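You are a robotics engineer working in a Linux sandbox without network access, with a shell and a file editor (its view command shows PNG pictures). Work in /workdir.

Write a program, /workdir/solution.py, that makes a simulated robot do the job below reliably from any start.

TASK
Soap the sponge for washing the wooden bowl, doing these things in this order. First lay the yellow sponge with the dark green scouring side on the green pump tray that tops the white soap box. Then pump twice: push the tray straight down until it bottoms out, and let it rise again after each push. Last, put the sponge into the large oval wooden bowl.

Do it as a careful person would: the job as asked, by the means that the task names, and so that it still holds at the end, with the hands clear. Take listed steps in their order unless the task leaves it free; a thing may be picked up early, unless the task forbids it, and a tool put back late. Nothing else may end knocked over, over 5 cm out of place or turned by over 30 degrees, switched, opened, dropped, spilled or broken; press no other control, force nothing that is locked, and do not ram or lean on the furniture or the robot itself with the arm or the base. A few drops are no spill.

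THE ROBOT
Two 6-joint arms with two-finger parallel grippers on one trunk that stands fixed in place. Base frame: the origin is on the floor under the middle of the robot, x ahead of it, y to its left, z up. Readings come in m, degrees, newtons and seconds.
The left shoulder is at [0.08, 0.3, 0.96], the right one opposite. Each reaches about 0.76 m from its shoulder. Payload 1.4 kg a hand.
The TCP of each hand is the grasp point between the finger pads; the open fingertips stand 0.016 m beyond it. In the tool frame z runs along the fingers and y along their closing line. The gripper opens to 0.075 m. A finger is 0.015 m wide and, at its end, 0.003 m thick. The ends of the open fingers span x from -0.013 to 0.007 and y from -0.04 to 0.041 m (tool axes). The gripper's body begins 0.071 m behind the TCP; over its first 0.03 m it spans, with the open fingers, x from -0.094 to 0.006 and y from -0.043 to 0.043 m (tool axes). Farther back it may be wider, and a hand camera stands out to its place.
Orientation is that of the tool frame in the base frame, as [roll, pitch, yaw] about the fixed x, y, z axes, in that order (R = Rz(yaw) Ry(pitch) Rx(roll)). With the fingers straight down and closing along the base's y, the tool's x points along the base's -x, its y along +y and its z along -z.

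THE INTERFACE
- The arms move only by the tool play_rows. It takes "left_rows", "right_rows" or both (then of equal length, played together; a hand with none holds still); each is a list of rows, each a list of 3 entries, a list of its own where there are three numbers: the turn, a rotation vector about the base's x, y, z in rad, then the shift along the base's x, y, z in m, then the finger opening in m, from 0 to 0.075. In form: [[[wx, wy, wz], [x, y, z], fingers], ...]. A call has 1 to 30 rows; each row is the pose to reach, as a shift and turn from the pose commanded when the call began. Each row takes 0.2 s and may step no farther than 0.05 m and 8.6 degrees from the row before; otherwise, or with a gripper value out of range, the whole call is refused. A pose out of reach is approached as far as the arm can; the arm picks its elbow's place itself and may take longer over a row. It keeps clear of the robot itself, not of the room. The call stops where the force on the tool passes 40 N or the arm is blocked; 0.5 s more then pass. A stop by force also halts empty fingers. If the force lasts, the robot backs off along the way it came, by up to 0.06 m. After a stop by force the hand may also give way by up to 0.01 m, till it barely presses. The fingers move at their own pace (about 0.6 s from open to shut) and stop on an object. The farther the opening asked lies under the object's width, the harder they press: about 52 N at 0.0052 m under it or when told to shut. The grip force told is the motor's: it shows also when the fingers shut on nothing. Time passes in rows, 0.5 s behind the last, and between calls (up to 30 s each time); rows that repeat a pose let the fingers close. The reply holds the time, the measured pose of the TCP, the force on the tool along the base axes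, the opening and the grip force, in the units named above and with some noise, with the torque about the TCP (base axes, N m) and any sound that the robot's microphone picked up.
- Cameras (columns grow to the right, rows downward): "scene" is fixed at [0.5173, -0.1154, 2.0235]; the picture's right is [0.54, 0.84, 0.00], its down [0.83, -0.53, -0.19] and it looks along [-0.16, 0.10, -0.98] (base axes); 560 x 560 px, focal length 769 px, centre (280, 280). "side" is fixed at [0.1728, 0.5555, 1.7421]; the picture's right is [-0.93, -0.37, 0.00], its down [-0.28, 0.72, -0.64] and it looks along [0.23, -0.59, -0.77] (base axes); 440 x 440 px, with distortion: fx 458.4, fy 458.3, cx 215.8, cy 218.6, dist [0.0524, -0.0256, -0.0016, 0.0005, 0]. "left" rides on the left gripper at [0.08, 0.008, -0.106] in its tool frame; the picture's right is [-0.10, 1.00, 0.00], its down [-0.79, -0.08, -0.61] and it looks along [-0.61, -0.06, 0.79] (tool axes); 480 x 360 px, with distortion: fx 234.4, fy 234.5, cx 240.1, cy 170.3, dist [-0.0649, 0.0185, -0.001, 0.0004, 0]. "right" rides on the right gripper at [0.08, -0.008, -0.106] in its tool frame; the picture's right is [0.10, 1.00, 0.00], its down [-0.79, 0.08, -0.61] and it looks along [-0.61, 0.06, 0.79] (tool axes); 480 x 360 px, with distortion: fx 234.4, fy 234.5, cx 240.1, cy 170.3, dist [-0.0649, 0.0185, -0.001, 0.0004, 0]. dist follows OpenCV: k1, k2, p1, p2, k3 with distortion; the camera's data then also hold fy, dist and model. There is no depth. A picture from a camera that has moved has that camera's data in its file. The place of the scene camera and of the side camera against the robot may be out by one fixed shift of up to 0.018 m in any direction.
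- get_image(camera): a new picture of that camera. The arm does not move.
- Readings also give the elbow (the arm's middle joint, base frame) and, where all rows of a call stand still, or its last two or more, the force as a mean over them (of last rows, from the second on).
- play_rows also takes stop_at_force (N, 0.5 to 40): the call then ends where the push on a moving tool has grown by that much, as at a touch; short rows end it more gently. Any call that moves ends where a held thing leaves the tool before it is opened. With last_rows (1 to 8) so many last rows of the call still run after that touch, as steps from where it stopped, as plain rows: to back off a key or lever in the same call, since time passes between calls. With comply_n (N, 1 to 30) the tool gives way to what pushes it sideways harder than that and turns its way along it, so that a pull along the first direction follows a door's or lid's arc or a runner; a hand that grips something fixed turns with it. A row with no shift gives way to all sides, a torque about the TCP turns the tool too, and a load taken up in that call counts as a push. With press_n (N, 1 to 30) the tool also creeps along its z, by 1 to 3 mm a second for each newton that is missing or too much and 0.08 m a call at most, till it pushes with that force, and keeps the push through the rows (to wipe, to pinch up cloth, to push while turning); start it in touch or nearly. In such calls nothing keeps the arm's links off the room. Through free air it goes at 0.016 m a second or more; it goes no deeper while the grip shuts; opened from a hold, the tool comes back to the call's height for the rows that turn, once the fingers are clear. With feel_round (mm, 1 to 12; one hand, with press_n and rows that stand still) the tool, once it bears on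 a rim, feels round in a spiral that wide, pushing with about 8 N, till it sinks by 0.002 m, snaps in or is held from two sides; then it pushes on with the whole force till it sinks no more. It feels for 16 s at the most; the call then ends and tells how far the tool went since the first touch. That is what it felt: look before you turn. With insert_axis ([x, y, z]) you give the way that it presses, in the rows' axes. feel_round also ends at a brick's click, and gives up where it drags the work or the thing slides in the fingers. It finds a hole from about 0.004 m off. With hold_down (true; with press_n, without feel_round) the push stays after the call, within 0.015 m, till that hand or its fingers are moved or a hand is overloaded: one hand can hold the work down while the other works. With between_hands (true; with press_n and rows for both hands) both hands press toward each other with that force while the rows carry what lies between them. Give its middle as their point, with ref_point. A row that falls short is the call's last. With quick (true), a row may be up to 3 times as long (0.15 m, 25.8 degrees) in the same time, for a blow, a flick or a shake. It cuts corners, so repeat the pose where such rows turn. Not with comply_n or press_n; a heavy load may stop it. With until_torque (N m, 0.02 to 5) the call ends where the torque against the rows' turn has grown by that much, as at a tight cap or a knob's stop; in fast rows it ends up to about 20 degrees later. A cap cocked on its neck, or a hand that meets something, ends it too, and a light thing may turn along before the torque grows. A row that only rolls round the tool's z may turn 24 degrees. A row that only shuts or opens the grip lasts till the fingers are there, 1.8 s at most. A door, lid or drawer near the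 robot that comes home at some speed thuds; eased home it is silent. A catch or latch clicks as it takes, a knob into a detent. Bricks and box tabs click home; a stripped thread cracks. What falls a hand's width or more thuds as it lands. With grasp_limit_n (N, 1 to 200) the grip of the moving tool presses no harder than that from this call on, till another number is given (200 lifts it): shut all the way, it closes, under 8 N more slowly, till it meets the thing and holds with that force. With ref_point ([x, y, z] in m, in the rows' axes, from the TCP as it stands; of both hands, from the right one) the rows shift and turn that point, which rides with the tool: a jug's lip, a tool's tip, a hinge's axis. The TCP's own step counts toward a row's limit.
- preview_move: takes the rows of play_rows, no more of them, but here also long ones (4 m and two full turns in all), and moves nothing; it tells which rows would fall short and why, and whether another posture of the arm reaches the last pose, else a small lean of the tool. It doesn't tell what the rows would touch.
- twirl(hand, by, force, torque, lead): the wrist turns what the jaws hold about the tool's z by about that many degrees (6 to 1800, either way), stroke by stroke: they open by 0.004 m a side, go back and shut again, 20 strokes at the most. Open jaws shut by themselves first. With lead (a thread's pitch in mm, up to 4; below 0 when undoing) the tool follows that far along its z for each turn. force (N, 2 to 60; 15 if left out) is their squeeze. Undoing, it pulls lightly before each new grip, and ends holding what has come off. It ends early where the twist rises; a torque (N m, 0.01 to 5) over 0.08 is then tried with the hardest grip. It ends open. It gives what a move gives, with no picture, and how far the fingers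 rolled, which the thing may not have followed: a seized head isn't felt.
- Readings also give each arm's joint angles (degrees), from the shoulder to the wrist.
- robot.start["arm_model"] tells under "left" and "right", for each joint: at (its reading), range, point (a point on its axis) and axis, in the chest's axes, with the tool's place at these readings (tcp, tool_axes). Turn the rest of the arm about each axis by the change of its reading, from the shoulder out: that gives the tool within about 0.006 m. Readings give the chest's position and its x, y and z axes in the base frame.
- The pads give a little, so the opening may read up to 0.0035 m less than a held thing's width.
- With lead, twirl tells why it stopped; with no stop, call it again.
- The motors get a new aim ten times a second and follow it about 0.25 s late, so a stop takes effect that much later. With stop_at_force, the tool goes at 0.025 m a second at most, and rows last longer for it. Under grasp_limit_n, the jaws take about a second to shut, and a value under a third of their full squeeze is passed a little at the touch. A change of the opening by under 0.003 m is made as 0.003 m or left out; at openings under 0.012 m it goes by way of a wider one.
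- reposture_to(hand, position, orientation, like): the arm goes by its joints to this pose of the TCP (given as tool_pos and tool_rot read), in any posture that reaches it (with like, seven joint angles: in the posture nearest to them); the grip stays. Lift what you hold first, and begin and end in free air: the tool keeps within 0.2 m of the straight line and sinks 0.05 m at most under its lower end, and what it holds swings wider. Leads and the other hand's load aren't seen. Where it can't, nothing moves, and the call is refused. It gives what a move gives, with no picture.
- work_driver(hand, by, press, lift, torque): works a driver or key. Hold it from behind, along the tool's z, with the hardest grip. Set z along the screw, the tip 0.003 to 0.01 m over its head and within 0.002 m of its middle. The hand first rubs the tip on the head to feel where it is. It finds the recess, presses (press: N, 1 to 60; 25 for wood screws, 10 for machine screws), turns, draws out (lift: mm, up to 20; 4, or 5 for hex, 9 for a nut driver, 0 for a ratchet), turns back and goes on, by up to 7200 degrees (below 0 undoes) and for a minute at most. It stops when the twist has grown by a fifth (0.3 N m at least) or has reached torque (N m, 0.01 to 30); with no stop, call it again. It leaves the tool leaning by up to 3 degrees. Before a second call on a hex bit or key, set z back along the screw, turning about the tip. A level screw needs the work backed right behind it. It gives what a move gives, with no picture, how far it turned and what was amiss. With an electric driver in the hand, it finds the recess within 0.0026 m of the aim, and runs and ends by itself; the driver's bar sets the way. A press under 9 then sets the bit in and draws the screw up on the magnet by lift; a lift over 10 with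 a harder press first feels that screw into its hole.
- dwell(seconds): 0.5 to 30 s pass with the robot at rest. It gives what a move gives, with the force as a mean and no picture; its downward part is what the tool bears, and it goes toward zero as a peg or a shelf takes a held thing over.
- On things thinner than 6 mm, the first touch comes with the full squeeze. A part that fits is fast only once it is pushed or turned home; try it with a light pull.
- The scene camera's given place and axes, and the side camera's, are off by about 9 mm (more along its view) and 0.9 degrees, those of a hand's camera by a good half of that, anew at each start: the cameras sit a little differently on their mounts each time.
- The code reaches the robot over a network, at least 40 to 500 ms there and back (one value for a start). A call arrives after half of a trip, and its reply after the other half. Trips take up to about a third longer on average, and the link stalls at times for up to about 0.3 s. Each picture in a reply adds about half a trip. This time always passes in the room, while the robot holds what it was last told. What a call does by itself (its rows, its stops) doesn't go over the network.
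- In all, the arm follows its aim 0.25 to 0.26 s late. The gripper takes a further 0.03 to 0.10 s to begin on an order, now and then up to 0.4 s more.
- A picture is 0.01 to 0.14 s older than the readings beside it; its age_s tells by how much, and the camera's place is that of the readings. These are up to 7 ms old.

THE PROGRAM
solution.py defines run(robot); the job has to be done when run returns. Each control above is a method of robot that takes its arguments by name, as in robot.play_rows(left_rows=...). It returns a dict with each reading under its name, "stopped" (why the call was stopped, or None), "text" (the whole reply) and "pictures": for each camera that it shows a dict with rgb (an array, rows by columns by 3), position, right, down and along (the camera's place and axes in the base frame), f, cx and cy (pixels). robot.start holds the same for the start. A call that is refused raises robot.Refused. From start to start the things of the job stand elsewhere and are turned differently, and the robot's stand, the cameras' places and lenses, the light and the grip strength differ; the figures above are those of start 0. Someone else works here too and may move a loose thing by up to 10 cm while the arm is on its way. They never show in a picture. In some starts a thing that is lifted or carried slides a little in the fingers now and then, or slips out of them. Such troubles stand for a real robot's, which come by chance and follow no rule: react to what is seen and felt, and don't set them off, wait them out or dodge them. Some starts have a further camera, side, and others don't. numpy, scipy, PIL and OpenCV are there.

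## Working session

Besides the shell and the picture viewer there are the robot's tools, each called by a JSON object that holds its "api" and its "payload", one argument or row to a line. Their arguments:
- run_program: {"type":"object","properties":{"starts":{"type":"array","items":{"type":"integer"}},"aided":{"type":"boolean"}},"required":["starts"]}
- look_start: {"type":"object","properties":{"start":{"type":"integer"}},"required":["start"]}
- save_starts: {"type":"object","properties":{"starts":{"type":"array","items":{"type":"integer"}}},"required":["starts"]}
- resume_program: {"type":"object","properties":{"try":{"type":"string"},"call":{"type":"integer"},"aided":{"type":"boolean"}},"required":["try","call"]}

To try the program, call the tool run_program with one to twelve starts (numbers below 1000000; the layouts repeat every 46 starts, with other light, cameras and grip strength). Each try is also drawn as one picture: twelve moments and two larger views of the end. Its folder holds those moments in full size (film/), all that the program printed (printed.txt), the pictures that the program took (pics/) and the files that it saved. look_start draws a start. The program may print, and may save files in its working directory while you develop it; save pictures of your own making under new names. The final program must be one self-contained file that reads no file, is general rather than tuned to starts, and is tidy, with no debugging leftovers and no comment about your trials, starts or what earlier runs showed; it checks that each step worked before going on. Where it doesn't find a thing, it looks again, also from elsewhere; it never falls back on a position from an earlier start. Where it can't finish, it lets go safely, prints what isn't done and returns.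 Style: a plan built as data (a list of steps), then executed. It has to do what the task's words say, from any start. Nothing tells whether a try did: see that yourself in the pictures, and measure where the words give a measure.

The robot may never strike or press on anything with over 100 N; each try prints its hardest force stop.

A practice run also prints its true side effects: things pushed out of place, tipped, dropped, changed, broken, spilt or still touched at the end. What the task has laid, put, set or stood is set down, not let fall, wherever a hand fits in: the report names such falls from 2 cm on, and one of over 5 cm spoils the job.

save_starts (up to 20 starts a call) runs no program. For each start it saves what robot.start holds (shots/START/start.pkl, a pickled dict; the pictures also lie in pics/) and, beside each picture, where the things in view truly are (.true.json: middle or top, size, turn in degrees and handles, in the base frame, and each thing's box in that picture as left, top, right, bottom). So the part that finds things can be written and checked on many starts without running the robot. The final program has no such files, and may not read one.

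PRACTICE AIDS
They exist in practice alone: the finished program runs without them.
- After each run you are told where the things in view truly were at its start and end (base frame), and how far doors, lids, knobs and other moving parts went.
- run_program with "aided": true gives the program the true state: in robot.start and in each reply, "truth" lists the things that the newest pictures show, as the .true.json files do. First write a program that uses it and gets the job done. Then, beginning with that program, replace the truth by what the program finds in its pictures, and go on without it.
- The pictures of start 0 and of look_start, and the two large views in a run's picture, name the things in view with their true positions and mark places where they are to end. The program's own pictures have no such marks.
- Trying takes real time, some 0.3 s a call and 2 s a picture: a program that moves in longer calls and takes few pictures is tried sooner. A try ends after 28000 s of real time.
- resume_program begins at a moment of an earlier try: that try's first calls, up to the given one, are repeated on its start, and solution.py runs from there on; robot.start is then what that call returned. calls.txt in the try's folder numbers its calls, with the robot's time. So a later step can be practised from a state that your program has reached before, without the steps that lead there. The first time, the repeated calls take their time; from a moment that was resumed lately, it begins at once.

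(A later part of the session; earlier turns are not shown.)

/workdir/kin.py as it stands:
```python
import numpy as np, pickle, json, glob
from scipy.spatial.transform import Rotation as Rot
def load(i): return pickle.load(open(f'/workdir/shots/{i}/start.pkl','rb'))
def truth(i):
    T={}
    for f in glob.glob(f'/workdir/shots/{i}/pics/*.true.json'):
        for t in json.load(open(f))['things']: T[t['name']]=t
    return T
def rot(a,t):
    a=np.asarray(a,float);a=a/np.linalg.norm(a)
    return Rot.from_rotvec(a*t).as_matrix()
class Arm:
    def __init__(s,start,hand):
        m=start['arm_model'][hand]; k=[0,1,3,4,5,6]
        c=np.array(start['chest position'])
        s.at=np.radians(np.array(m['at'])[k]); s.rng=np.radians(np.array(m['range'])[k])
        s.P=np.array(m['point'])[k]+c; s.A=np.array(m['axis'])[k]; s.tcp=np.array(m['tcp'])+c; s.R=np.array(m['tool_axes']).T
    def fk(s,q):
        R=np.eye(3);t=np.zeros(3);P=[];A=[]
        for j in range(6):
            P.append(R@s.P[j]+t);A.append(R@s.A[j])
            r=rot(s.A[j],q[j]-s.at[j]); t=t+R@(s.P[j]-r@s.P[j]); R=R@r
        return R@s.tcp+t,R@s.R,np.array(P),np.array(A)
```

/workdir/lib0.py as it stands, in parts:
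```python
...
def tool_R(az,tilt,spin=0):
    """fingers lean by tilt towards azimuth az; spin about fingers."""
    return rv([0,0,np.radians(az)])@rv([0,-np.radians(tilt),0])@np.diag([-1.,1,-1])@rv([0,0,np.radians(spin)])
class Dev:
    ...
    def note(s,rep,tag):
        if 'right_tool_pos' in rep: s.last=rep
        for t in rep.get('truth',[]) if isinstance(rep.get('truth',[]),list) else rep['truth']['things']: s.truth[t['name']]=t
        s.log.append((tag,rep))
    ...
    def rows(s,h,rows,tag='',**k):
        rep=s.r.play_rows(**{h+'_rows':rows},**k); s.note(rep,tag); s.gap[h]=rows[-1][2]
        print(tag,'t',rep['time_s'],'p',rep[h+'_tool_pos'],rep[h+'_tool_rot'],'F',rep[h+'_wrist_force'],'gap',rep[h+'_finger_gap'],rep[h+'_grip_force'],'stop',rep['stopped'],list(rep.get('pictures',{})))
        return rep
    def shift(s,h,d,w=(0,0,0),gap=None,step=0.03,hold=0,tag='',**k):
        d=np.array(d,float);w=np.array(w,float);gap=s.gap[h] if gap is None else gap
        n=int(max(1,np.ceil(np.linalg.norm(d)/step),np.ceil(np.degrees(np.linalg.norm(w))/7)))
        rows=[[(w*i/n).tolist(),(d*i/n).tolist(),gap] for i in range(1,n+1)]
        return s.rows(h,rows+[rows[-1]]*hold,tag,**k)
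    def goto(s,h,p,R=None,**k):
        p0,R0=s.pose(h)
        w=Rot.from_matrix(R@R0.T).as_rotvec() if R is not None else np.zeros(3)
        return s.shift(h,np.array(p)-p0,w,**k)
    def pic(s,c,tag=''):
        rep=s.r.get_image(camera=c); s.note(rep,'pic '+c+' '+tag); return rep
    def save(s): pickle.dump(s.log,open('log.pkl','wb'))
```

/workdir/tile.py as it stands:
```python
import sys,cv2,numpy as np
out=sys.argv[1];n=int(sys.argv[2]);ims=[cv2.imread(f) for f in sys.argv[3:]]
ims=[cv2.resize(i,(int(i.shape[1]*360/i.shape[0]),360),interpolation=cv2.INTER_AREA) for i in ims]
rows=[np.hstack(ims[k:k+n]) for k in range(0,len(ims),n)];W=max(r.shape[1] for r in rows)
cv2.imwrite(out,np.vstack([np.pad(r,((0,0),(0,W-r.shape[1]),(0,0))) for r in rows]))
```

View /workdir/view/a.png

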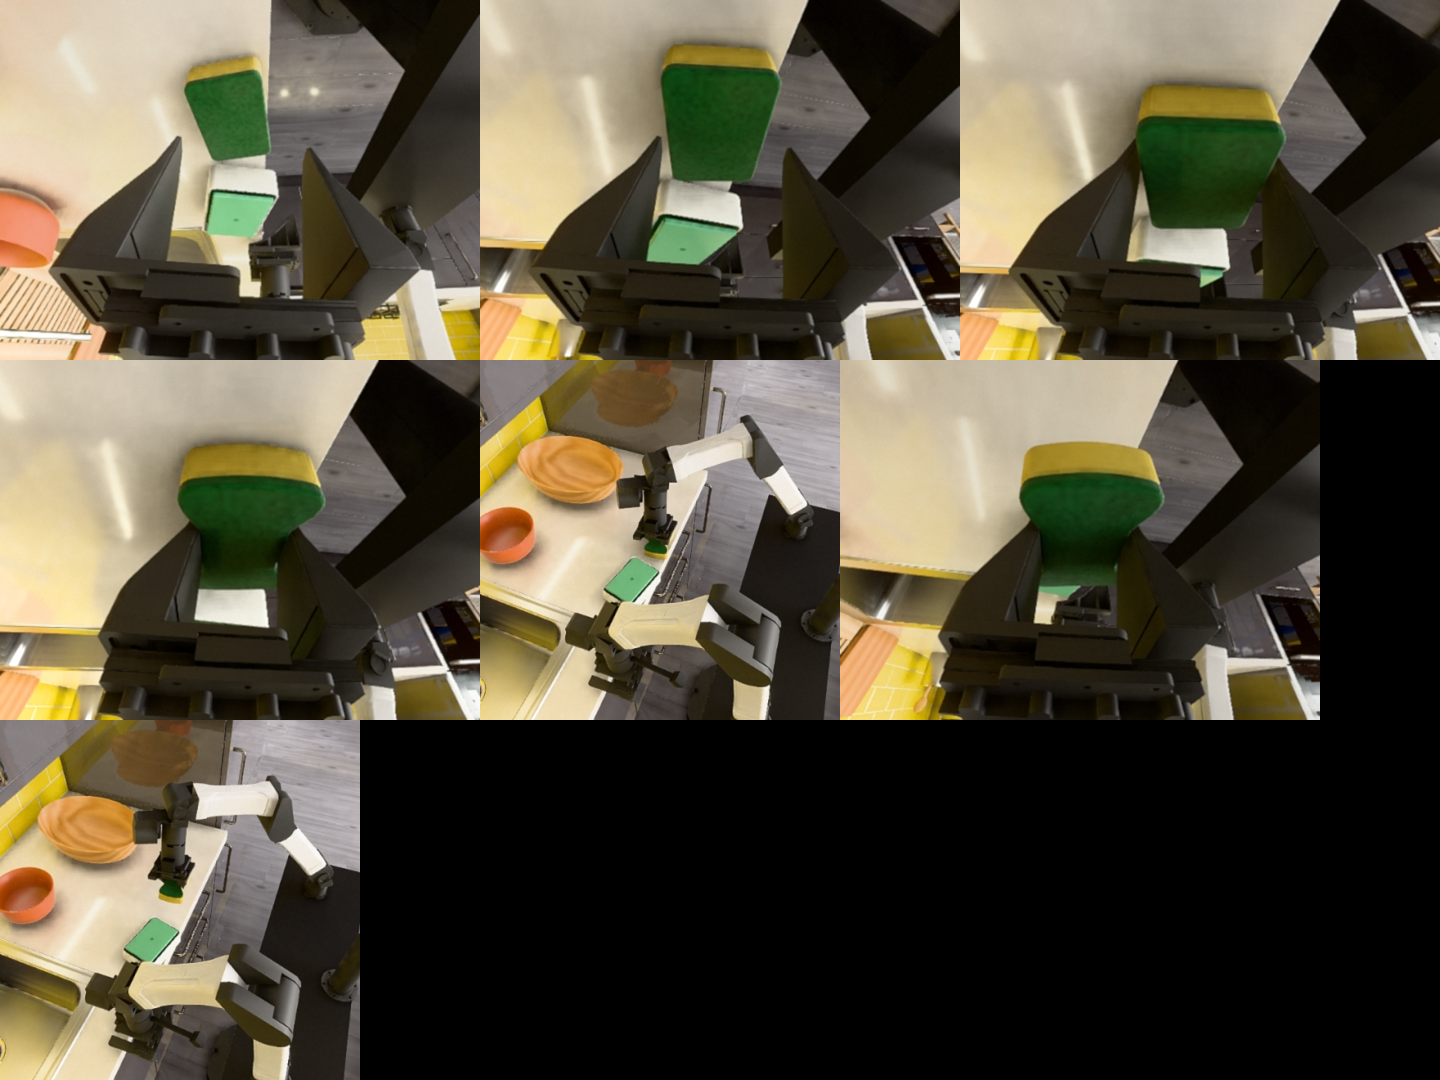

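```bash
cd /workdir; cat > rect.py <<'E'
from kin import *
import cv2,sys
def project(cam,P):
    P=np.asarray(P,float)-cam['position'];z=P@cam['along'];x=P@cam['right']/z;y=P@cam['down']/z
    if 'dist' in cam:
        k1,k2,p1,p2,k3=cam['dist'];r2=x*x+y*y;g=1+k1*r2+k2*r2**2+k3*r2**3
        x,y=x*g+2*p1*x*y+p2*(r2+2*x*x),y*g+p1*(r2+2*y*y)+2*p2*x*y
    return np.stack([cam['f']*x+cam['cx'],cam.get('fy',cam['f'])*y+cam['cy']],-1)
def topview(cam,z=0.91,res=0.002):
    xs=np.arange(1.1,0.2,-res);ys=np.arange(0.6,-0.7,-res)
    X,Y=np.meshgrid(xs,ys,indexing='ij');uv=project(cam,np.stack([X,Y,X*0+z],-1)).astype(np.float32)
    return cv2.remap(cam['rgb'],uv[...,0],uv[...,1],cv2.INTER_LINEAR)
if __name__=='__main__':
    ims=[]
    for i in (25,37,20,21):
        s=load(i);im=topview(s['pictures']['scene'])[:,:,::-1].copy()
        for x in np.arange(0.3,1.1,0.1): v=int((1.1-x)/0.002);cv2.line(im,(0,v),(650,v),(255,0,0),1);cv2.putText(im,'%.1f'%x,(0,v),0,0.4,(0,0,255))
        for y in np.arange(-0.6,0.6,0.1): u=int((0.6-y)/0.002);cv2.line(im,(u,0),(u,450),(255,0,0),1);cv2.putText(im,'%.1f'%y,(u,445),0,0.4,(0,0,255))
        ims.append(im)
    cv2.imwrite('view/a.png',np.vstack([np.hstack(ims[:2]),np.hstack(ims[2:])]))
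E
python3 rect.py; python3 - <<'E'
from kin import *
for i in range(46):
    T=truth(i);d=T.get('linen top drawer')
    if d is None: print(i,[ (k,v['centre']) for k,v in T.items() if 'door' in k or 'drawer' in k]);continue
    o=np.array(d['centre'][:2])
    print(i,o,d['axis'][:2],'sp',(np.array(T['sponge']['centre'][:2])-o).round(2),'cad',(np.array(T['soap caddy tray']['centre'][:2])-o).round(2),'bowl',(np.array(T['wooden dough bowl']['centre'][:2])-o).round(2))
E
```

```text
0 [ 0.603 -0.106] [-1.0, 0.0] sp [-0.19  0.05] cad [-0.18  0.21] bowl [ 0.14 -0.07]
1 [ 0.603 -0.106] [-1.0, 0.0] sp [-0.14  0.06] cad [-0.06  0.26] bowl [ 0.15 -0.07]
2 [ 0.603 -0.056] [-1.0, 0.0] sp [0.02 0.18] cad [-0.15  0.25] bowl [ 0.17 -0.15]
3 [ 0.603 -0.106] [-1.0, 0.0] sp [-0.03  0.09] cad [-0.07  0.25] bowl [ 0.04 -0.13]
4 [ 0.553 -0.156] [-1.0, 0.0] sp [-0.12  0.08] cad [-0.08  0.27] bowl [ 0.12 -0.  ]
5 [ 0.553 -0.056] [-1.0, 0.0] sp [-0.13  0.12] cad [-0.1   0.26] bowl [ 0.21 -0.13]
6 [ 0.603 -0.106] [-1.0, 0.0] sp [-0.17  0.07] cad [-0.09  0.25] bowl [ 0.18 -0.05]
7 [ 0.603 -0.106] [-1.0, 0.0] sp [-0.19  0.04] cad [-0.14  0.2 ] bowl [ 0.18 -0.08]
8 [ 0.603 -0.106] [-1.0, 0.0] sp [-0.18  0.06] cad [-0.06  0.18] bowl [ 0.16 -0.09]
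9 [ 0.553 -0.056] [-1.0, 0.0] sp [-0.14  0.07] cad [-0.17  0.22] bowl [ 0.05 -0.17]
10 [ 0.603 -0.106] [-1.0, 0.0] sp [-0.09  0.04] cad [0.02 0.19] bowl [ 0.13 -0.13]
11 [ 0.603 -0.056] [-1.0, 0.0] sp [-0.15  0.06] cad [0.01 0.28] bowl [ 0.14 -0.11]
12 [ 0.603 -0.106] [-1.0, 0.0] sp [-0.03  0.09] cad [-0.05  0.26] bowl [ 0.21 -0.13]
13 [ 0.553 -0.056] [-1.0, 0.0] sp [0.03 0.08] cad [0.01 0.26] bowl [ 0.18 -0.17]
14 [ 0.603 -0.106] [-1.0, 0.0] sp [-0.14  0.07] cad [-0.06  0.24] bowl [ 0.12 -0.06]
15 [ 0.603 -0.106] [-1.0, 0.0] sp [-0.18  0.05] cad [-0.12  0.22] bowl [ 0.18 -0.16]
16 [ 0.703 -0.106] [-1.0, 0.0] sp [-0.2   0.04] cad [-0.17  0.24] bowl [ 0.1  -0.12]
17 [ 0.603 -0.156] [-1.0, 0.0] sp [-0.17  0.04] cad [-0.15  0.2 ] bowl [ 0.1  -0.14]
18 [ 0.603 -0.006] [-1.0, 0.0] sp [-0.14  0.06] cad [0.08 0.18] bowl [ 0.14 -0.12]
19 [ 0.603 -0.106] [-1.0, 0.0] sp [-0.18  0.09] cad [-0.09  0.27] bowl [ 0.13 -0.17]
20 [ 0.603 -0.056] [-1.0, 0.0] sp [-0.2   0.18] cad [-0.05  0.23] bowl [-0.01 -0.11]
21 []
22 [ 0.553 -0.156] [-1.0, 0.0] sp [-0.16  0.06] cad [-0.18  0.25] bowl [ 0.26 -0.13]
23 [ 0.553 -0.106] [-1.0, 0.0] sp [-0.03  0.04] cad [0.07 0.19] bowl [ 0.16 -0.09]
24 [ 0.553 -0.056] [-1.0, 0.0] sp [-0.04  0.08] cad [-0.01  0.21] bowl [ 0.04 -0.17]
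25 [ 0.603 -0.106] [-1.0, 0.0] sp [-0.19  0.2 ] cad [-0.04  0.22] bowl [ 0.   -0.11]
26 [ 0.603 -0.106] [-1.0, 0.0] sp [-0.08  0.05] cad [-0.11  0.28] bowl [ 0.19 -0.12]
27 [ 0.603 -0.106] [-1.0, 0.0] sp [-0.1   0.04] cad [-0.11  0.24] bowl [ 0.21 -0.07]
28 [ 0.553 -0.156] [-1.0, 0.0] sp [-0.02  0.11] cad [-0.05  0.26] bowl [ 0.12 -0.13]
29 [ 0.553 -0.056] [-1.0, 0.0] sp [-0.09  0.06] cad [-0.04  0.22] bowl [ 0.22 -0.12]
30 [ 0.603 -0.156] [-1.0, 0.0] sp [-0.17  0.1 ] cad [-0.09  0.24] bowl [ 0.1  -0.05]
31 [ 0.603 -0.006] [-1.0, 0.0] sp [-0.14  0.06] cad [0.05 0.14] bowl [ 0.19 -0.16]
32 [ 0.553 -0.106] [-1.0, 0.0] sp [-0.09  0.12] cad [-0.05  0.27] bowl [ 0.21 -0.09]
33 [ 0.553 -0.056] [-1.0, 0.0] sp [-0.16  0.16] cad [-0.02  0.2 ] bowl [ 0.2  -0.13]
34 [ 0.553 -0.156] [-1.0, 0.0] sp [-0.18  0.04] cad [-0.04  0.24] bowl [ 0.2  -0.05]
35 [ 0.603 -0.156] [-1.0, 0.0] sp [-0.17  0.09] cad [-0.06  0.12] bowl [ 0.14 -0.11]
36 [('sink cupboard right door', [0.509, 0.451, 0.512])]
37 [('fridge door', [0.369, -0.567, 1.456])]
38 [ 0.603 -0.006] [-1.0, 0.0] sp [-0.11  0.06] cad [0.06 0.18] bowl [ 0.14 -0.1 ]
39 [ 0.603 -0.106] [-1.0, 0.0] sp [-0.15  0.09] cad [-0.09  0.26] bowl [-0.01 -0.14]
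40 [ 0.553 -0.056] [-1.0, 0.0] sp [-0.16  0.18] cad [0.01 0.19] bowl [ 0.24 -0.12]
41 [ 0.603 -0.106] [-1.0, 0.0] sp [-0.11  0.08] cad [-0.13  0.27] bowl [ 0.19 -0.04]
42 [ 0.553 -0.156] [-1.0, 0.0] sp [-0.16  0.05] cad [-0.04  0.24] bowl [ 0.16 -0.03]
43 []
44 [ 0.553 -0.156] [-1.0, 0.0] sp [-0.15  0.08] cad [-0.08  0.21] bowl [ 0.23 -0.16]
45 [ 0.603 -0.206] [-1.0, 0.0] sp [-0.16  0.21] cad [-0.02  0.24] bowl [ 0.14 -0.08]
```

View /workdir/view/a.png

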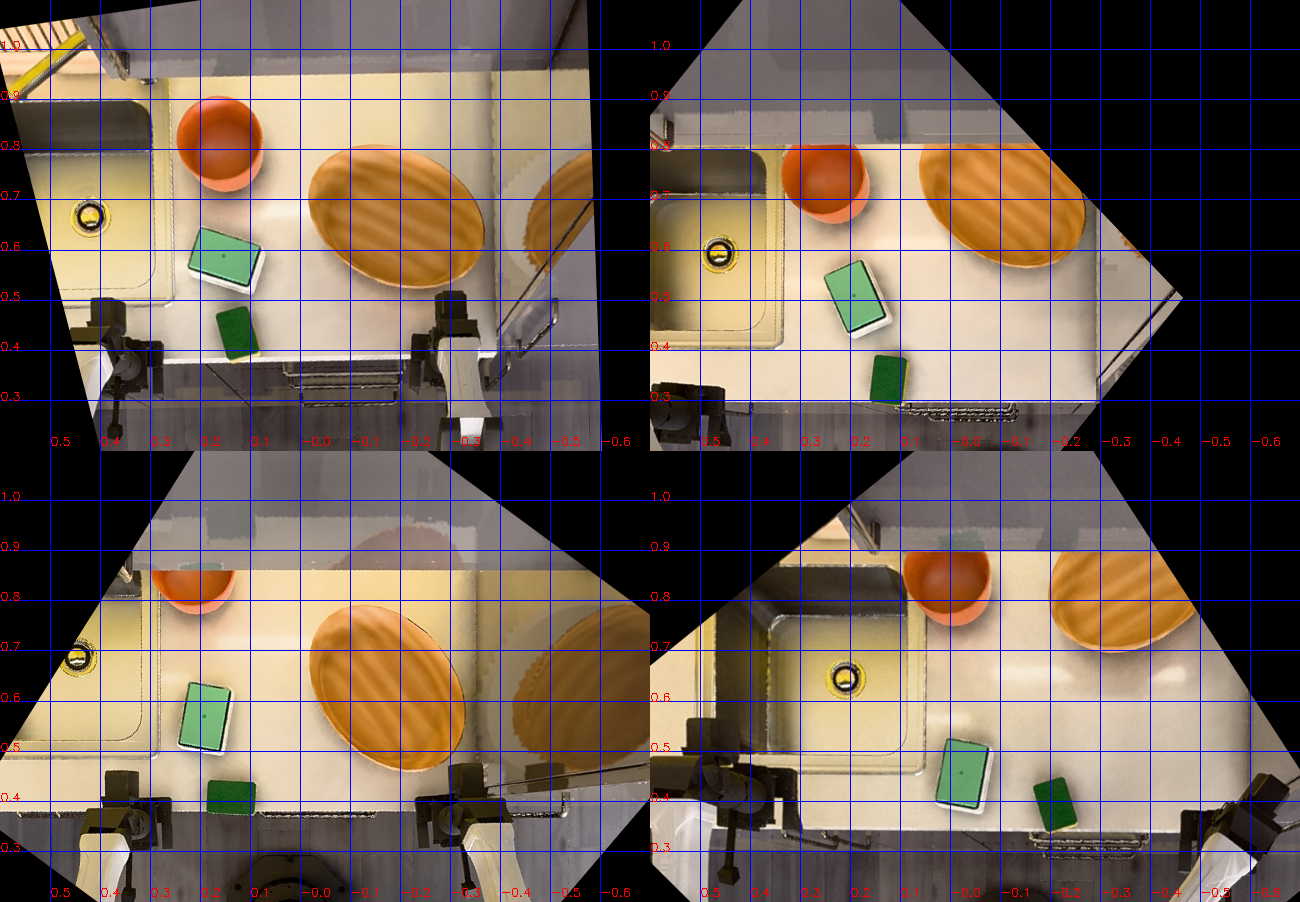

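```bash
cd /workdir; cat > k_kin.py <<'E'
# ---------------------------------------------------------------- the arms
HANDS = ("left", "right")
SIDE = {"left": 1.0, "right": -1.0}
UP = np.array([0.0, 0.0, 1.0])
UPPER_ARM, FOREARM, WRIST_LINK = 0.264, 0.2522, 0.074
FOREARM_BEND = np.radians(13.76)
WRIST_IN_TOOL = np.array([-0.044, 0.0, -0.1663])
JOINT_LOW = np.radians([-100.0, -88.0, 16.0, -88.0, -88.0, -118.0])
JOINT_HIGH = np.radians([100.0, 118.0, 175.0, 88.0, 88.0, 118.0])


def arm_base(hand):
    return np.array([0.06, 0.3 * SIDE[hand], 0.96])


def turn(axis, angle):
    """Rotation matrices about a base axis (0, 1 or 2), for any array of angles."""
    angle = np.asarray(angle, float)
    i, j = (axis + 1) % 3, (axis + 2) % 3
    m = np.zeros(angle.shape + (3, 3))
    m[..., axis, axis] = 1.0
    m[..., i, i] = m[..., j, j] = np.cos(angle)
    m[..., j, i] = np.sin(angle)
    m[..., i, j] = -np.sin(angle)
    return m


def apply(rot, vec):
    return np.einsum("...ij,...j->...i", rot, vec)


def tool_axes(heading, tilt, roll=0.0, spin=0.0):
    """Fingers down, leaning by tilt towards heading, rolled about that heading, spun about themselves."""
    return turn(2, heading) @ turn(0, roll) @ turn(1, np.pi - np.asarray(tilt)) @ turn(2, spin)


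def forward(hand, q):
    """TCP, tool axes and the points shoulder, elbow, joint 4, wrist, joint 5 motor for joint angles q."""
    q = np.asarray(q, float)
    swing = turn(2, q[..., 0])
    shoulder = arm_base(hand) + 0.02 * swing[..., 0]
    elbow = shoulder + UPPER_ARM * (swing @ turn(1, q[..., 1]))[..., 2]
    joint4 = elbow + FOREARM * (swing @ turn(1, q[..., 1] + q[..., 2] - FOREARM_BEND))[..., 2]
    link = swing @ turn(1, q[..., 1] + q[..., 2] + q[..., 3])
    wrist = joint4 + WRIST_LINK * link[..., 2]
    rot = link @ turn(0, q[..., 4]) @ turn(2, q[..., 5])
    points = np.stack([shoulder, elbow, joint4, wrist, wrist - 0.06 * link[..., 0]], -2)
    return wrist - apply(rot, WRIST_IN_TOOL), rot, points


def inverse(hand, pos, rot):
    """Joint angles for tool poses, and their least distance from a joint's end (negative: out of reach)."""
    wrist = pos + apply(rot, WRIST_IN_TOOL) - arm_base(hand)
    swing = np.arctan2(wrist[..., 1], wrist[..., 0])
    local = turn(2, -swing) @ rot
    pitch = np.arctan2(local[..., 0, 2], local[..., 2, 2]) % (2 * np.pi)
    side = -np.arcsin(np.clip(local[..., 1, 2], -1, 1))
    spin = np.arctan2(local[..., 1, 0], local[..., 1, 1])
    out = np.hypot(wrist[..., 0], wrist[..., 1]) - 0.02 - WRIST_LINK * np.sin(pitch)
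    high = wrist[..., 2] - WRIST_LINK * np.cos(pitch)
    cosine = (out ** 2 + high ** 2 - UPPER_ARM ** 2 - FOREARM ** 2) / (2 * UPPER_ARM * FOREARM)
    bend = np.arccos(np.clip(cosine, -1, 1))
    lift = np.arctan2(out, high) - np.arctan2(FOREARM * np.sin(bend), UPPER_ARM + FOREARM * np.cos(bend))
    elbow = bend + FOREARM_BEND
    q = np.stack([swing, lift, elbow, pitch - lift - elbow, side, spin], -1)
    slack = np.minimum(q - JOINT_LOW, JOINT_HIGH - q).min(-1)
    return q, slack - np.maximum(cosine - 1, 0)
E
python3 - <<'E'
import numpy as np
from kin import load
from scipy.spatial.transform import Rotation as Rot
exec(open('/workdir/k_kin.py').read())
np.set_printoptions(precision=4,suppress=True)
for i in (0,21,34,37):
  s=load(i)
  for h in HANDS:
    p=np.array(s[h+'_tool_pos']);R=Rot.from_euler('xyz',s[h+'_tool_rot'],degrees=True).as_matrix()
    q,sl=inverse(h,p,R);p2,R2,P=forward(h,q)
    print(h,np.degrees(q).round(1),s[h+'_joint angles'],np.abs(p2-p).max().round(5),np.abs(R2-R).max().round(5),P[1],s[h+'_elbow'])
print(tool_axes(0,np.radians(30)).T)
E
```

```text
left [  0.1   7.9 118.1  53.6  -0.3   0.2] [-0.1, 7.9, 0.0, 118.2, 53.6, 90.3, -0.3] 0.0 0.0 [0.1164 0.3001 1.2215] [0.1162, 0.2999, 1.222]
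right [ -0.3   8.  118.2  53.2   0.4  -0.3] [-0.3, 7.9, 0.0, 118.2, 53.2, 90.4, -0.3] 0.0 0.0 [ 0.1166 -0.3003  1.2214] [0.116, -0.3002, 1.2218]
left [ 0.3  4.9 87.4 87.7  0.2  0.3] [-0.3, 4.8, 0.0, 87.5, 87.7, 89.8, -0.3] 0.0 0.0 [0.1023 0.3002 1.2231] [0.1022, 0.3, 1.2231]
right [-36.3   1.4  90.8  87.5   0.2 -36. ] [-36.2, 1.4, 0.0, 90.8, 87.6, 90.2, -35.9] 0.0 0.0 [ 0.0813 -0.3156  1.2239] [0.0809, -0.316, 1.224]
left [-2.1 28.6 91.9 81.5  4.5 -1.3] [2.1, 28.6, 0.0, 91.9, 81.5, 85.5, 1.3] 0.0 0.0 [0.2064 0.2945 1.1917] [0.206, 0.295, 1.1919]
right [-0.1 21.5 68.5 62.3  0.  -0.3] [-0.1, 21.4, 0.0, 68.6, 62.3, 90.1, -0.2] 0.0 0.0 [ 0.1765 -0.3003  1.2057] [0.1759, -0.3001, 1.2059]
left [36.2  1.4 90.7 87.5 -0.8 36. ] [-36.2, 1.3, 0.0, 90.7, 87.6, 90.8, -36.0] 0.0 0.0 [0.0812 0.3155 1.2239] [0.0812, 0.3149, 1.2238]
right [-31.9 -12.8  77.9  86.7   6.3 -34. ] [-31.9, -12.7, 0.0, 77.8, 86.8, 96.2, -34.1] 0.0 0.0 [ 0.0275 -0.2798  1.2175] [0.028, -0.2801, 1.2179]
[[-0.866  0.    -0.5  ]
 [ 0.     1.     0.   ]
 [ 0.5    0.    -0.866]]
```

```bash
cd /workdir; cat lib0.py k_kin.py > solution.py; cat >> solution.py <<'E'
def sponge_axis(t):
    c=np.array(t['corners']);e=c[1]-c[0];f=c[2]-c[1]
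    e=e if np.linalg.norm(e[:2])>np.linalg.norm(f[:2]) else f
    return np.degrees(np.arctan2(e[1],e[0]))
def run(robot):
    d=Dev(robot);h='right'
    try:
        rep=d.shift(h,[-0.02,0,0.14],tag='up')
        sp=d.truth['sponge'];az=sponge_axis(sp)%180
        c=np.array(sp['centre']);R=tool_R(az,35)
        d.goto(h,c+[0,0,0.09],R,tag='above')
        d.goto(h,c+[0,0,0.05],R,tag='near')
        d.goto(h,c+[0,0,0.05],R,tag='near2')
        d.pic(h)
        d.goto(h,c+[0,0,0.004],R,tag='down',step=0.01)
        d.pic(h)
        d.shift(h,[0,0,0],gap=0.04,hold=2,tag='grip')
        d.shift(h,[0,0,0.085],tag='lift')
        d.pic(h);print(d.truth['sponge'])
        t=d.truth['washing-up soap caddy'];az=t['yaw']%180
        R=tool_R(az,35);c=np.array(t['centre']);c[2]=0.976
        d.goto(h,c+[0,0,0.04],R,tag='over tray')
        d.goto(h,c+[0,0,0.04],R,tag='over tray')
        d.pic(h);print(d.truth['sponge'])
        d.goto(h,c+[0,0,0.004],R,tag='lay',step=0.01);print(d.truth['sponge'],d.truth['soap caddy tray']['now'])
        d.shift(h,[0,0,0],gap=0.075,hold=2,tag='open')
        d.shift(h,[0,0,0.05],tag='lift');print(d.truth['sponge'],d.truth['soap caddy tray']['now'])
        d.pic(h)
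        d.shift(h,[0,0,0],gap=0.02,hold=2,tag='shut')
        d.shift(h,[0,0,-0.02],tag='dn')
        for k in range(18):
            rep=d.shift(h,[0,0,-0.004],hold=2,tag='push %d'%k);print('    tray',d.truth['soap caddy tray']['now'],d.truth['sponge']['centre'],d.truth['sponge']['top_z'],d.truth['washing-up soap caddy']['centre'],[l for l in rep['text'].split('\n') if 'sound' in l or 'hear' in l])
            if k in (5,10): d.pic(h)
            if rep['stopped'] or rep[h+'_wrist_force'][2]>33: break
        d.pic(h);d.pic('side')
        for k in range(9):
            rep=d.shift(h,[0,0,0.008],hold=2,tag='rise %d'%k);print('    tray',d.truth['soap caddy tray']['now'],d.truth['sponge']['centre'],d.truth['sponge']['top_z'],[l for l in rep['text'].split('\n') if 'sound' in l or 'hear' in l])
        d.pic(h)
    finally:
        d.save()
E
```

```text
(no output)
```

{"api": "run_program", "payload": {
  "starts": [0],
  "aided": true
}}

```text
start 0: the program ran to its end; ended at 87 s after 51 calls; force stops 0; side effects: washing sponge is still touched; picture: runs/005_start0/film.png
truly, at the start (base frame, m): sponge middle [0.41, -0.054, 0.926]; washing-up soap caddy middle [0.418, 0.106, 0.93], turned -104.0 degrees; soap caddy tray middle [0.418, 0.106, 0.954], slid to -0.0 (shut 0.0, open 0.008); wooden dough bowl middle [0.746, -0.178, 0.962], turned -3.0 degrees; linen top drawer middle [0.603, -0.106, 0.755], slid to 0.0 (shut 0.0, open 0.43); sink cupboard right door middle [0.409, 0.351, 0.512], turned to 0.0 degrees (shut 0.0, open 105.0)
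truly, at the end (base frame, m): sponge middle [0.438, 0.112, 0.969]; washing-up soap caddy middle [0.419, 0.108, 0.93], turned -104.0 degrees; soap caddy tray middle [0.419, 0.108, 0.95], slid to 0.0038 (shut 0.0, open 0.008); wooden dough bowl middle [0.746, -0.178, 0.962], turned -3.0 degrees; terracotta bowl middle [0.784, 0.11, 0.953], turned -90.0 degrees; linen top drawer middle [0.603, -0.106, 0.755], slid to 0.0 (shut 0.0, open 0.43); sink cupboard right door middle [0.409, 0.351, 0.512], turned to 0.0 degrees (shut 0.0, open 105.0)
truly, parts that move: soap caddy tray slides from 0 (shut) to 8 (open) mm: -0 at the start, -0 to 8 on the way, 3.8 at the end; linen top drawer slides from 0 (shut) to 430 (open) mm: 0 at the start, 0 to 0 on the way, 0 at the end; sink cupboard right door turns from 0 (shut) to 105 (open) degrees: 0 at the start, 0 to 0 on the way, 0 at the end
 []
push 12 t 57.6 p [0.4205, 0.1138, 0.9921] [-177.3, 40.9, -102.1] F [2.3, -0.1, 11.3] gap 0.0177 0.7 stop None []
    tray 0.008 [0.438, 0.113, 0.965] 0.986 [0.418, 0.107, 0.93] []
push 13 t 59.6 p [0.4207, 0.1138, 0.9916] [-177.2, 41.0, -102.1] F [-2.6, -2.4, 10.7] gap 0.0177 0.5 stop None []
    tray 0.008 [0.438, 0.113, 0.965] 0.986 [0.418, 0.107, 0.93] []
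push 14 t 61.7 p [0.4208, 0.1144, 0.9902] [-176.9, 41.7, -101.9] F [-4.5, -6.2, 9.2] gap 0.0179 1.0 stop None []
    tray 0.008 [0.438, 0.114, 0.965] 0.986 [0.419, 0.107, 0.93] []
push 15 t 63.8 p [0.4211, 0.1152, 0.99] [-176.7, 42.1, -101.6] F [-2.6, -2.3, 11.9] gap 0.0205 0.1 stop None []
    tray 0.008 [0.439, 0.114, 0.965] 0.986 [0.419, 0.107, 0.93] []
push 16 t 65.2 p [0.4215, 0.1159, 0.9891] [-176.6, 42.3, -101.6] F [-1.1, -1.7, 13.2] gap 0.0205 0.1 stop None []
    tray 0.008 [0.439, 0.115, 0.964] 0.986 [0.419, 0.107, 0.93] []
push 17 t 66.8 p [0.422, 0.1164, 0.9887] [-176.4, 42.6, -101.4] F [0.1, -1.1, 14.4] gap 0.0205 0.0 stop None []
    tray 0.008 [0.439, 0.115, 0.964] 0.987 [0.419, 0.107, 0.93] []
rise 0 t 70.1 p [0.4218, 0.1151, 0.991] [-176.6, 42.4, -101.6] F [-0.2, -1.3, 13.0] gap 0.0177 0.9 stop None []
    tray 0.008 [0.439, 0.115, 0.965] 0.986 []
rise 1 t 72.2 p [0.4209, 0.1148, 0.992] [-176.9, 41.5, -101.8] F [-7.6, -8.1, 6.9] gap 0.0177 1.0 stop None []
    tray 0.008 [0.439, 0.114, 0.965] 0.985 []
rise 2 t 74.3 p [0.4202, 0.114, 0.9939] [-177.0, 40.9, -102.0] F [-6.5, -7.0, 5.3] gap 0.0177 1.1 stop None []
    tray 0.008 [0.439, 0.114, 0.965] 0.985 []
rise 3 t 76.3 p [0.42, 0.1131, 0.9963] [-177.6, 40.3, -102.5] F [0.8, -0.3, 7.9] gap 0.0177 0.7 stop None []
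    tray 0.008 [0.438, 0.113, 0.965] 0.984 []
rise 4 t 78.3 p [0.4195, 0.1123, 0.9987] [-177.6, 39.5, -102.5] F [0.8, 0.2, 5.8] gap 0.0207 0.2 stop None []
    tray 0.008 [0.439, 0.113, 0.965] 0.983 []
rise 5 t 80.3 p [0.4198, 0.1116, 1.0005] [-178.2, 38.8, -102.9] F [3.4, 2.9, 8.2] gap 0.0179 0.9 stop None []
    tray 0.008 [0.439, 0.113, 0.965] 0.982 []
rise 6 t 82.3 p [0.419, 0.1106, 1.0032] [-178.5, 38.3, -103.1] F [-4.4, -5.3, -0.3] gap 0.0179 0.6 stop None []
    tray 0.008 [0.438, 0.112, 0.965] 0.982 []
rise 7 t 84.3 p [0.4191, 0.1105, 1.0072] [-178.6, 37.8, -103.2] F [-3.3, -3.7, 0.5] gap 0.0181 0.5 stop None []
    tray 0.0064 [0.439, 0.112, 0.967] 0.983 []
rise 8 t 86.3 p [0.4193, 0.1093, 1.0112] [-178.9, 37.3, -103.3] F [-7.5, -7.5, -4.0] gap 0.0181 0.0 stop None []
    tray 0.0038 [0.438, 0.112, 0.969] 0.985 []
```

```bash
cd /workdir; head -42 runs/005_start0/printed.txt | cut -c1-170 | sed 's/stop None \[\]//'; python3 tile.py view/a.png 3 $(ls runs/005_start0/pics/*.png | grep -v /000_ | sed -n '3,8p')
```

```text
up t 1.7 p [0.2865, -0.3036, 1.0197] [-179.6, -0.2, 179.9] F [-1.4, -0.5, -2.7] gap 0.075 0.1 
above t 5.7 p [0.4122, -0.0545, 1.0231] [-179.3, 35.6, -83.2] F [-7.6, -2.7, -4.4] gap 0.075 0.1 
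near t 7.0 p [0.4112, -0.0548, 0.9696] [178.6, 34.8, -83.5] F [6.6, 2.6, 1.9] gap 0.075 0.0 
near2 t 8.1 p [0.4098, -0.0525, 0.9761] [179.8, 35.2, -82.7] F [0.1, -1.6, -1.5] gap 0.075 0.1 
down t 10.6 p [0.4089, -0.0531, 0.9348] [-179.9, 35.3, -82.5] F [5.7, 2.8, 3.6] gap 0.0749 0.0 
grip t 13.1 p [0.4087, -0.0524, 0.9361] [-179.1, 35.6, -82.4] F [1.1, 0.8, 1.0] gap 0.0405 7.8 
lift t 14.6 p [0.4075, -0.0521, 1.0216] [-178.1, 35.7, -81.6] F [-7.6, -5.1, -3.2] gap 0.0405 7.9 
{'name': 'sponge', 'centre': [0.407, -0.053, 1.011], 'corners': [[0.444, -0.091, 1.0], [0.433, -0.006, 1.0], [0.371, -0.014, 0.998], [0.381, -0.098, 0.997]], 'top_z': 1.0
over tray t 17.2 p [0.4211, 0.1054, 1.0219] [180.0, 36.3, -103.9] F [-6.5, -6.8, -3.3] gap 0.0405 7.4 
over tray t 18.4 p [0.4141, 0.1029, 1.0039] [178.5, 32.5, -105.0] F [-1.5, -2.5, -2.6] gap 0.0405 7.8 
{'name': 'sponge', 'centre': [0.416, 0.094, 0.988], 'corners': [[0.455, 0.13, 0.998], [0.398, 0.144, 0.997], [0.374, 0.06, 0.978], [0.436, 0.045, 0.98]], 'top_z': 1.008}
lay t 20.5 p [0.4188, 0.1074, 0.971] [179.3, 33.6, -104.6] F [9.2, 7.8, 4.7] gap 0.0405 7.8 
{'name': 'sponge', 'centre': [0.432, 0.11, 0.976], 'corners': [[0.474, 0.143, 0.965], [0.413, 0.16, 0.988], [0.392, 0.077, 0.962], [0.453, 0.061, 0.967]], 'top_z': 0.996}
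open t 22.2 p [0.422, 0.1096, 0.9815] [-179.3, 35.5, -103.7] F [7.8, 7.8, 4.1] gap 0.075 0.0 
lift t 23.5 p [0.4208, 0.1071, 1.0201] [-179.3, 35.5, -103.7] F [-0.8, -1.1, 0.5] gap 0.075 0.0 
{'name': 'sponge', 'centre': [0.43, 0.107, 0.972], 'corners': [[0.471, 0.143, 0.959], [0.413, 0.158, 0.959], [0.39, 0.071, 0.974], [0.448, 0.056, 0.972]], 'top_z': 0.987}
shut t 26.8 p [0.4206, 0.1072, 1.0219] [-179.4, 35.8, -103.7] F [0.4, 0.7, -1.1] gap 0.0205 0.0 
dn t 28.6 p [0.42, 0.107, 1.0076] [-179.1, 36.5, -103.5] F [-1.2, -1.6, 1.2] gap 0.0181 0.1 
push 0 t 30.7 p [0.4197, 0.1076, 1.0046] [-179.1, 36.8, -103.4] F [7.9, 8.0, 7.2] gap 0.0177 0.3 
    tray 0.008 [0.437, 0.11, 0.965] 0.982 [0.418, 0.106, 0.93] []
push 1 t 33.0 p [0.4192, 0.1075, 1.007] [-178.9, 37.3, -103.3] F [-9.3, -8.7, -2.8] gap 0.0177 0.2 
    tray 0.006 [0.437, 0.11, 0.967] 0.983 [0.418, 0.106, 0.93] []
push 2 t 35.4 p [0.4179, 0.1094, 1.0028] [-178.8, 37.5, -103.2] F [5.6, 3.4, 5.8] gap 0.0203 1.5 
    tray 0.008 [0.437, 0.11, 0.965] 0.982 [0.418, 0.106, 0.93] []
push 3 t 37.4 p [0.418, 0.1097, 1.0013] [-178.6, 37.8, -103.0] F [4.2, 2.0, 4.5] gap 0.0182 0.1 
    tray 0.008 [0.437, 0.11, 0.965] 0.982 [0.418, 0.106, 0.93] []
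push 4 t 39.4 p [0.4194, 0.1094, 0.9998] [-178.5, 38.2, -103.1] F [2.7, 2.9, 7.5] gap 0.0177 0.8 
    tray 0.008 [0.437, 0.111, 0.965] 0.983 [0.418, 0.106, 0.93] []
push 5 t 41.5 p [0.4186, 0.1094, 0.9999] [-178.5, 38.1, -103.0] F [-1.4, -0.1, 4.8] gap 0.0205 0.1 
    tray 0.008 [0.437, 0.111, 0.965] 0.982 [0.418, 0.106, 0.93] []
push 6 t 44.4 p [0.4186, 0.1106, 0.9974] [-178.2, 38.7, -102.9] F [-1.5, -2.9, 5.2] gap 0.0205 0.1 
    tray 0.008 [0.437, 0.111, 0.965] 0.983 [0.418, 0.106, 0.93] []
push 7 t 46.5 p [0.4184, 0.1108, 0.9972] [-177.9, 39.0, -102.7] F [3.5, 1.3, 7.4] gap 0.0181 0.3 
    tray 0.008 [0.437, 0.111, 0.965] 0.983 [0.418, 0.106, 0.93] []
push 8 t 48.6 p [0.4191, 0.1114, 0.9959] [-177.8, 39.5, -102.5] F [2.8, 2.9, 9.2] gap 0.0179 0.8 
    tray 0.008 [0.437, 0.111, 0.965] 0.984 [0.418, 0.106, 0.93] []
push 9 t 50.6 p [0.4191, 0.1119, 0.9948] [-177.9, 39.7, -102.7] F [-0.1, -0.3, 7.8] gap 0.0179 0.8 
    tray 0.008 [0.437, 0.112, 0.965] 0.984 [0.418, 0.106, 0.93] []
push 10 t 52.8 p [0.4189, 0.1129, 0.994] [-177.7, 40.0, -102.4] F [1.2, -0.4, 8.8] gap 0.0181 0.2 
    tray 0.008 [0.437, 0.112, 0.965] 0.985 [0.418, 0.106, 0.93] []
push 11 t 55.6 p [0.4198, 0.1132, 0.9929] [-177.3, 40.4, -102.2] F [-7.1, -7.6, 4.6] gap 0.0179 0.6 
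    tray 0.008 [0.438, 0.113, 0.965] 0.985 [0.418, 0.106, 0.93] []
```

View /workdir/view/a.png

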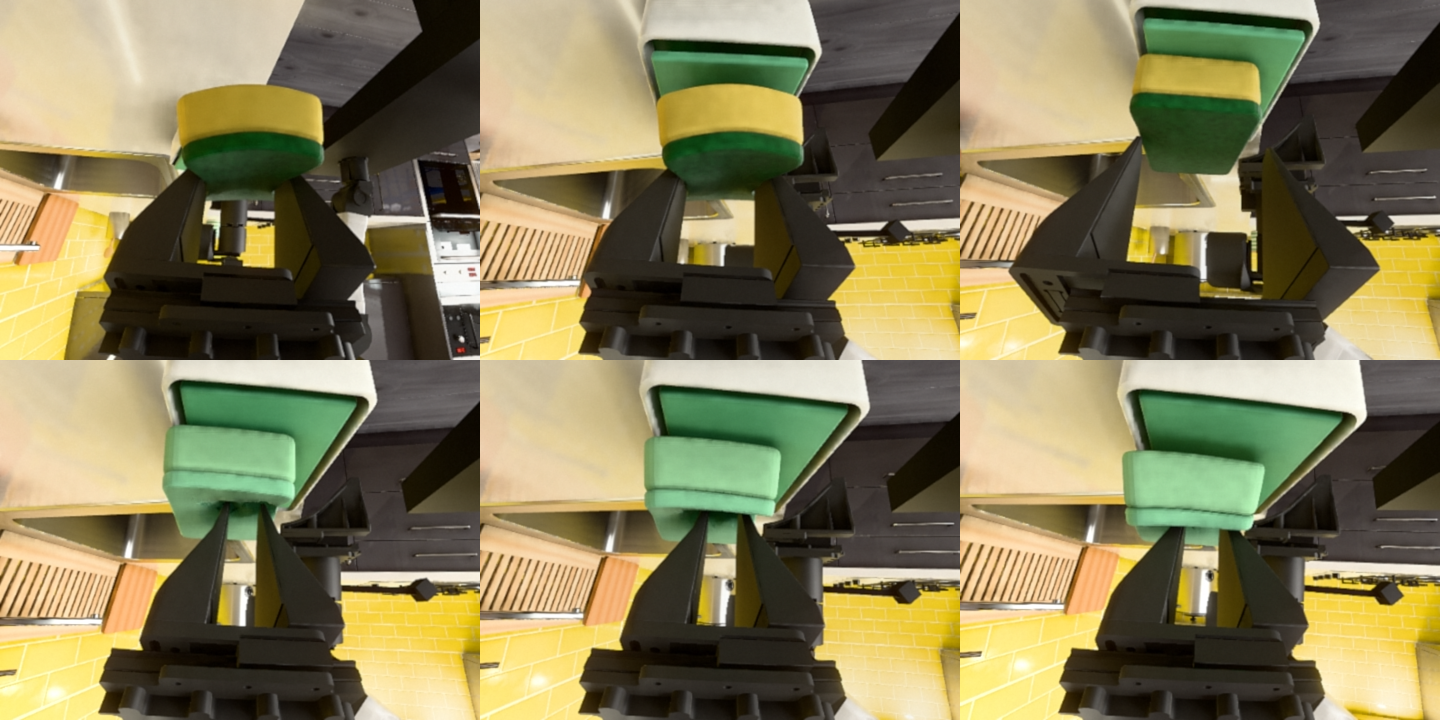

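```bash
cd /workdir; python3 - <<'E'
import pickle,numpy as np,cv2
L=pickle.load(open('runs/005_start0/log.pkl','rb'))
for tag,r in L[:24]:
    T={t['name']:t for t in r['truth']}
    print(tag.ljust(10),r.get('right_tool_pos'),r.get('right_joint angles'),T.get('soap caddy tray',{}).get('now'),T.get('sponge',{}).get('centre'),T.get('sponge',{}).get('top_z'))
print([k for k in T], T['sponge'].keys())
pics=[(t,r) for t,r in L if r.get('pictures')]
s=[r['pictures']['side']['rgb'] for t,r in pics if 'side' in r['pictures']][-1]
a=cv2.resize(s[200:320,120:280,::-1],(640,480),interpolation=cv2.INTER_CUBIC)
b=cv2.resize(pics[-1][1]['pictures']['right']['rgb'][0:240,120:440,::-1],(640,480),interpolation=cv2.INTER_CUBIC)
cv2.imwrite('view/a.png',np.hstack([a,b]))
E
```

```text
start      [0.3083, -0.3026, 0.8846] [-0.3, 7.9, 0.0, 118.2, 53.2, 90.4, -0.3] -0.0 [0.41, -0.054, 0.926] 0.942
up         [0.2865, -0.3036, 1.0197] [-0.5, 0.4, 0.0, 95.2, 84.6, 90.4, -0.4] -0.0 [0.41, -0.054, 0.926] 0.942
above      [0.4122, -0.0545, 1.0231] [27.3, 26.7, 0.0, 63.4, 75.1, 57.3, -64.9] -0.0 [0.41, -0.054, 0.926] 0.942
near       [0.4112, -0.0548, 0.9696] [27.4, 26.9, 0.0, 75.0, 65.6, 57.2, -65.9] -0.0 [0.41, -0.054, 0.926] 0.942
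near2      [0.4098, -0.0525, 0.9761] [27.7, 25.9, 0.0, 75.2, 65.4, 57.2, -65.6] -0.0 [0.41, -0.054, 0.926] 0.942
pic right  None None -0.0 [0.41, -0.054, 0.926] 0.942
down       [0.4089, -0.0531, 0.9348] [27.7, 25.6, 0.0, 85.0, 55.5, 57.2, -65.6] -0.0 [0.41, -0.054, 0.926] 0.942
pic right  None None -0.0 [0.41, -0.054, 0.926] 0.942
grip       [0.4087, -0.0524, 0.9361] [27.8, 24.9, 0.0, 85.9, 54.3, 57.3, -65.2] -0.0 [0.408, -0.054, 0.927] 0.944
lift       [0.4075, -0.0521, 1.0216] [28.0, 24.9, 0.0, 66.4, 73.0, 57.4, -65.2] -0.0 [0.407, -0.053, 1.011] 1.03
pic right  None None -0.0 [0.407, -0.053, 1.011] 1.03
over tray  [0.4211, 0.1054, 1.0219] [44.9, 51.9, 0.0, 22.9, 73.1, 72.1, -26.1] -0.0 [0.42, 0.095, 0.989] 1.008
over tray  [0.4141, 0.1029, 1.0039] [45.5, 55.2, 0.0, 19.6, 76.9, 73.3, -25.6] -0.0 [0.414, 0.093, 0.982] 1.002
pic right  None None -0.0 [0.416, 0.094, 0.988] 1.008
lay        [0.4188, 0.1074, 0.971] [45.5, 47.0, 0.0, 43.6, 59.8, 73.3, -25.6] -0.0 [0.432, 0.11, 0.976] 0.996
open       [0.422, 0.1096, 0.9815] [45.4, 45.6, 0.0, 44.2, 58.3, 73.3, -25.8] 0.0026 [0.43, 0.107, 0.971] 0.986
lift       [0.4208, 0.1071, 1.0201] [45.4, 56.0, 0.0, 15.0, 77.2, 73.3, -25.9] 0.0015 [0.43, 0.107, 0.972] 0.987
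pic right  None None 0.001 [0.43, 0.107, 0.972] 0.989
shut       [0.4206, 0.1072, 1.0219] [45.3, 56.4, 0.0, 13.9, 77.7, 73.0, -25.9] -0.0 [0.435, 0.107, 0.973] 0.989
dn         [0.42, 0.107, 1.0076] [45.3, 46.0, 0.0, 37.7, 63.6, 72.8, -25.9] 0.0065 [0.437, 0.11, 0.967] 0.983
push 0     [0.4197, 0.1076, 1.0046] [45.3, 45.1, 0.0, 40.3, 61.7, 72.7, -25.9] 0.008 [0.437, 0.11, 0.965] 0.982
push 1     [0.4192, 0.1075, 1.007] [45.3, 44.0, 0.0, 41.8, 60.6, 72.6, -25.7] 0.006 [0.437, 0.11, 0.967] 0.983
push 2     [0.4179, 0.1094, 1.0028] [45.5, 43.4, 0.0, 44.0, 58.8, 72.7, -25.5] 0.008 [0.437, 0.11, 0.965] 0.982
push 3     [0.418, 0.1097, 1.0013] [45.5, 42.7, 0.0, 45.7, 57.5, 72.6, -25.6] 0.008 [0.437, 0.11, 0.965] 0.982
['sponge', 'washing-up soap caddy', 'soap caddy tray', 'wooden dough bowl', 'linen top drawer', 'terracotta bowl', 'sink cupboard right door'] dict_keys(['name', 'centre', 'corners', 'top_z'])
```

View /workdir/view/a.png

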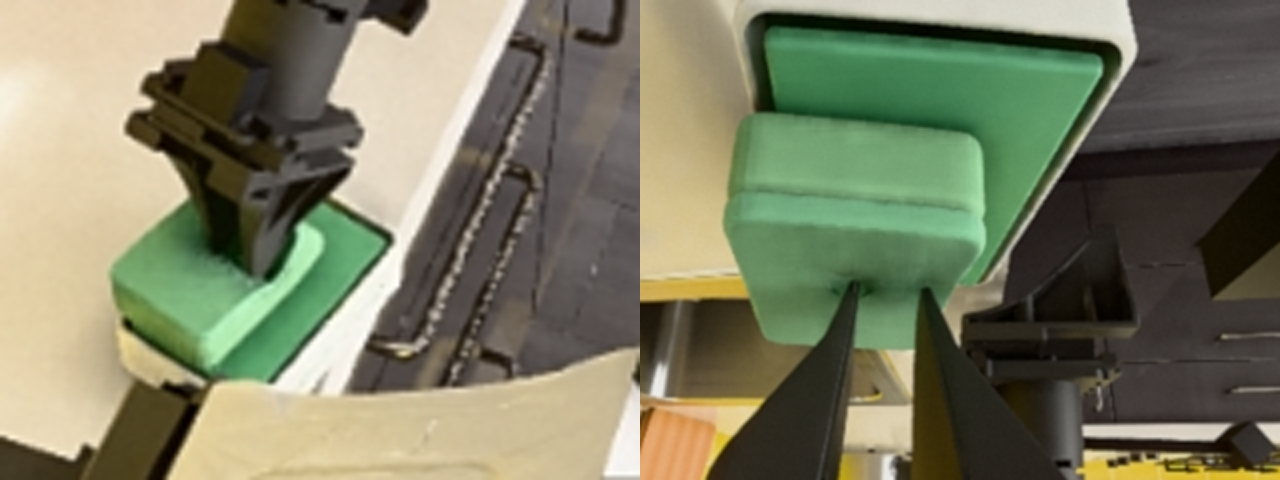

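```bash
cd /workdir; cat lib0.py k_kin.py > solution.py; cat >> solution.py <<'E'
def sponge_axis(t):
    c=np.array(t['corners']);e=c[1]-c[0];f=c[2]-c[1]
    e=e if np.linalg.norm(e[:2])>np.linalg.norm(f[:2]) else f
    return np.degrees(np.arctan2(e[1],e[0]))
def run(robot):
    d=Dev(robot);h='right'
    def dwell(tag):
        rep=robot.dwell(seconds=1.0); d.note(rep,'dwell '+tag)
    try:
        rep=d.shift(h,[-0.02,0,0.14],tag='up')
        sp=d.truth['sponge'];az=sponge_axis(sp)%180
        c=np.array(sp['centre']);R=tool_R(az,30)
        d.goto(h,c+[0,0,0.09],R,tag='above')
        d.goto(h,c+[0,0,0.05],R,tag='near')
        d.goto(h,c+[0,0,0.05],R,tag='near2')
        d.goto(h,c+[0,0,0.002],R,tag='down',step=0.01)
        d.shift(h,[0,0,0],gap=0.03,hold=2,tag='grip'); dwell('grip')
        d.shift(h,[0,0,0.085],tag='lift');dwell('lift')
        for (r,a,t,sp) in [(0.40,40,20,0),(0.48,38,30,0),(0.53,36,35,0),(0.56,34,45,0),(0.6,30,55,0),(0.5,30,55,0),(0.42,35,45,0),(0.42,35,20,60),(0.42,35,20,-60)]:
            p=np.array([0.06+r*np.cos(np.radians(a)),-0.3+r*np.sin(np.radians(a)),1.02])
            d.goto(h,p,tool_R(a,t,sp),tag='go');dwell('go')
            for dz in (-0.02,-0.02,0.02,0.02):
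                d.shift(h,[0,0,dz],step=0.01,tag='dz');dwell('dz %.2f'%dz)
    finally:
        d.save()
E
```

```text
(no output)
```

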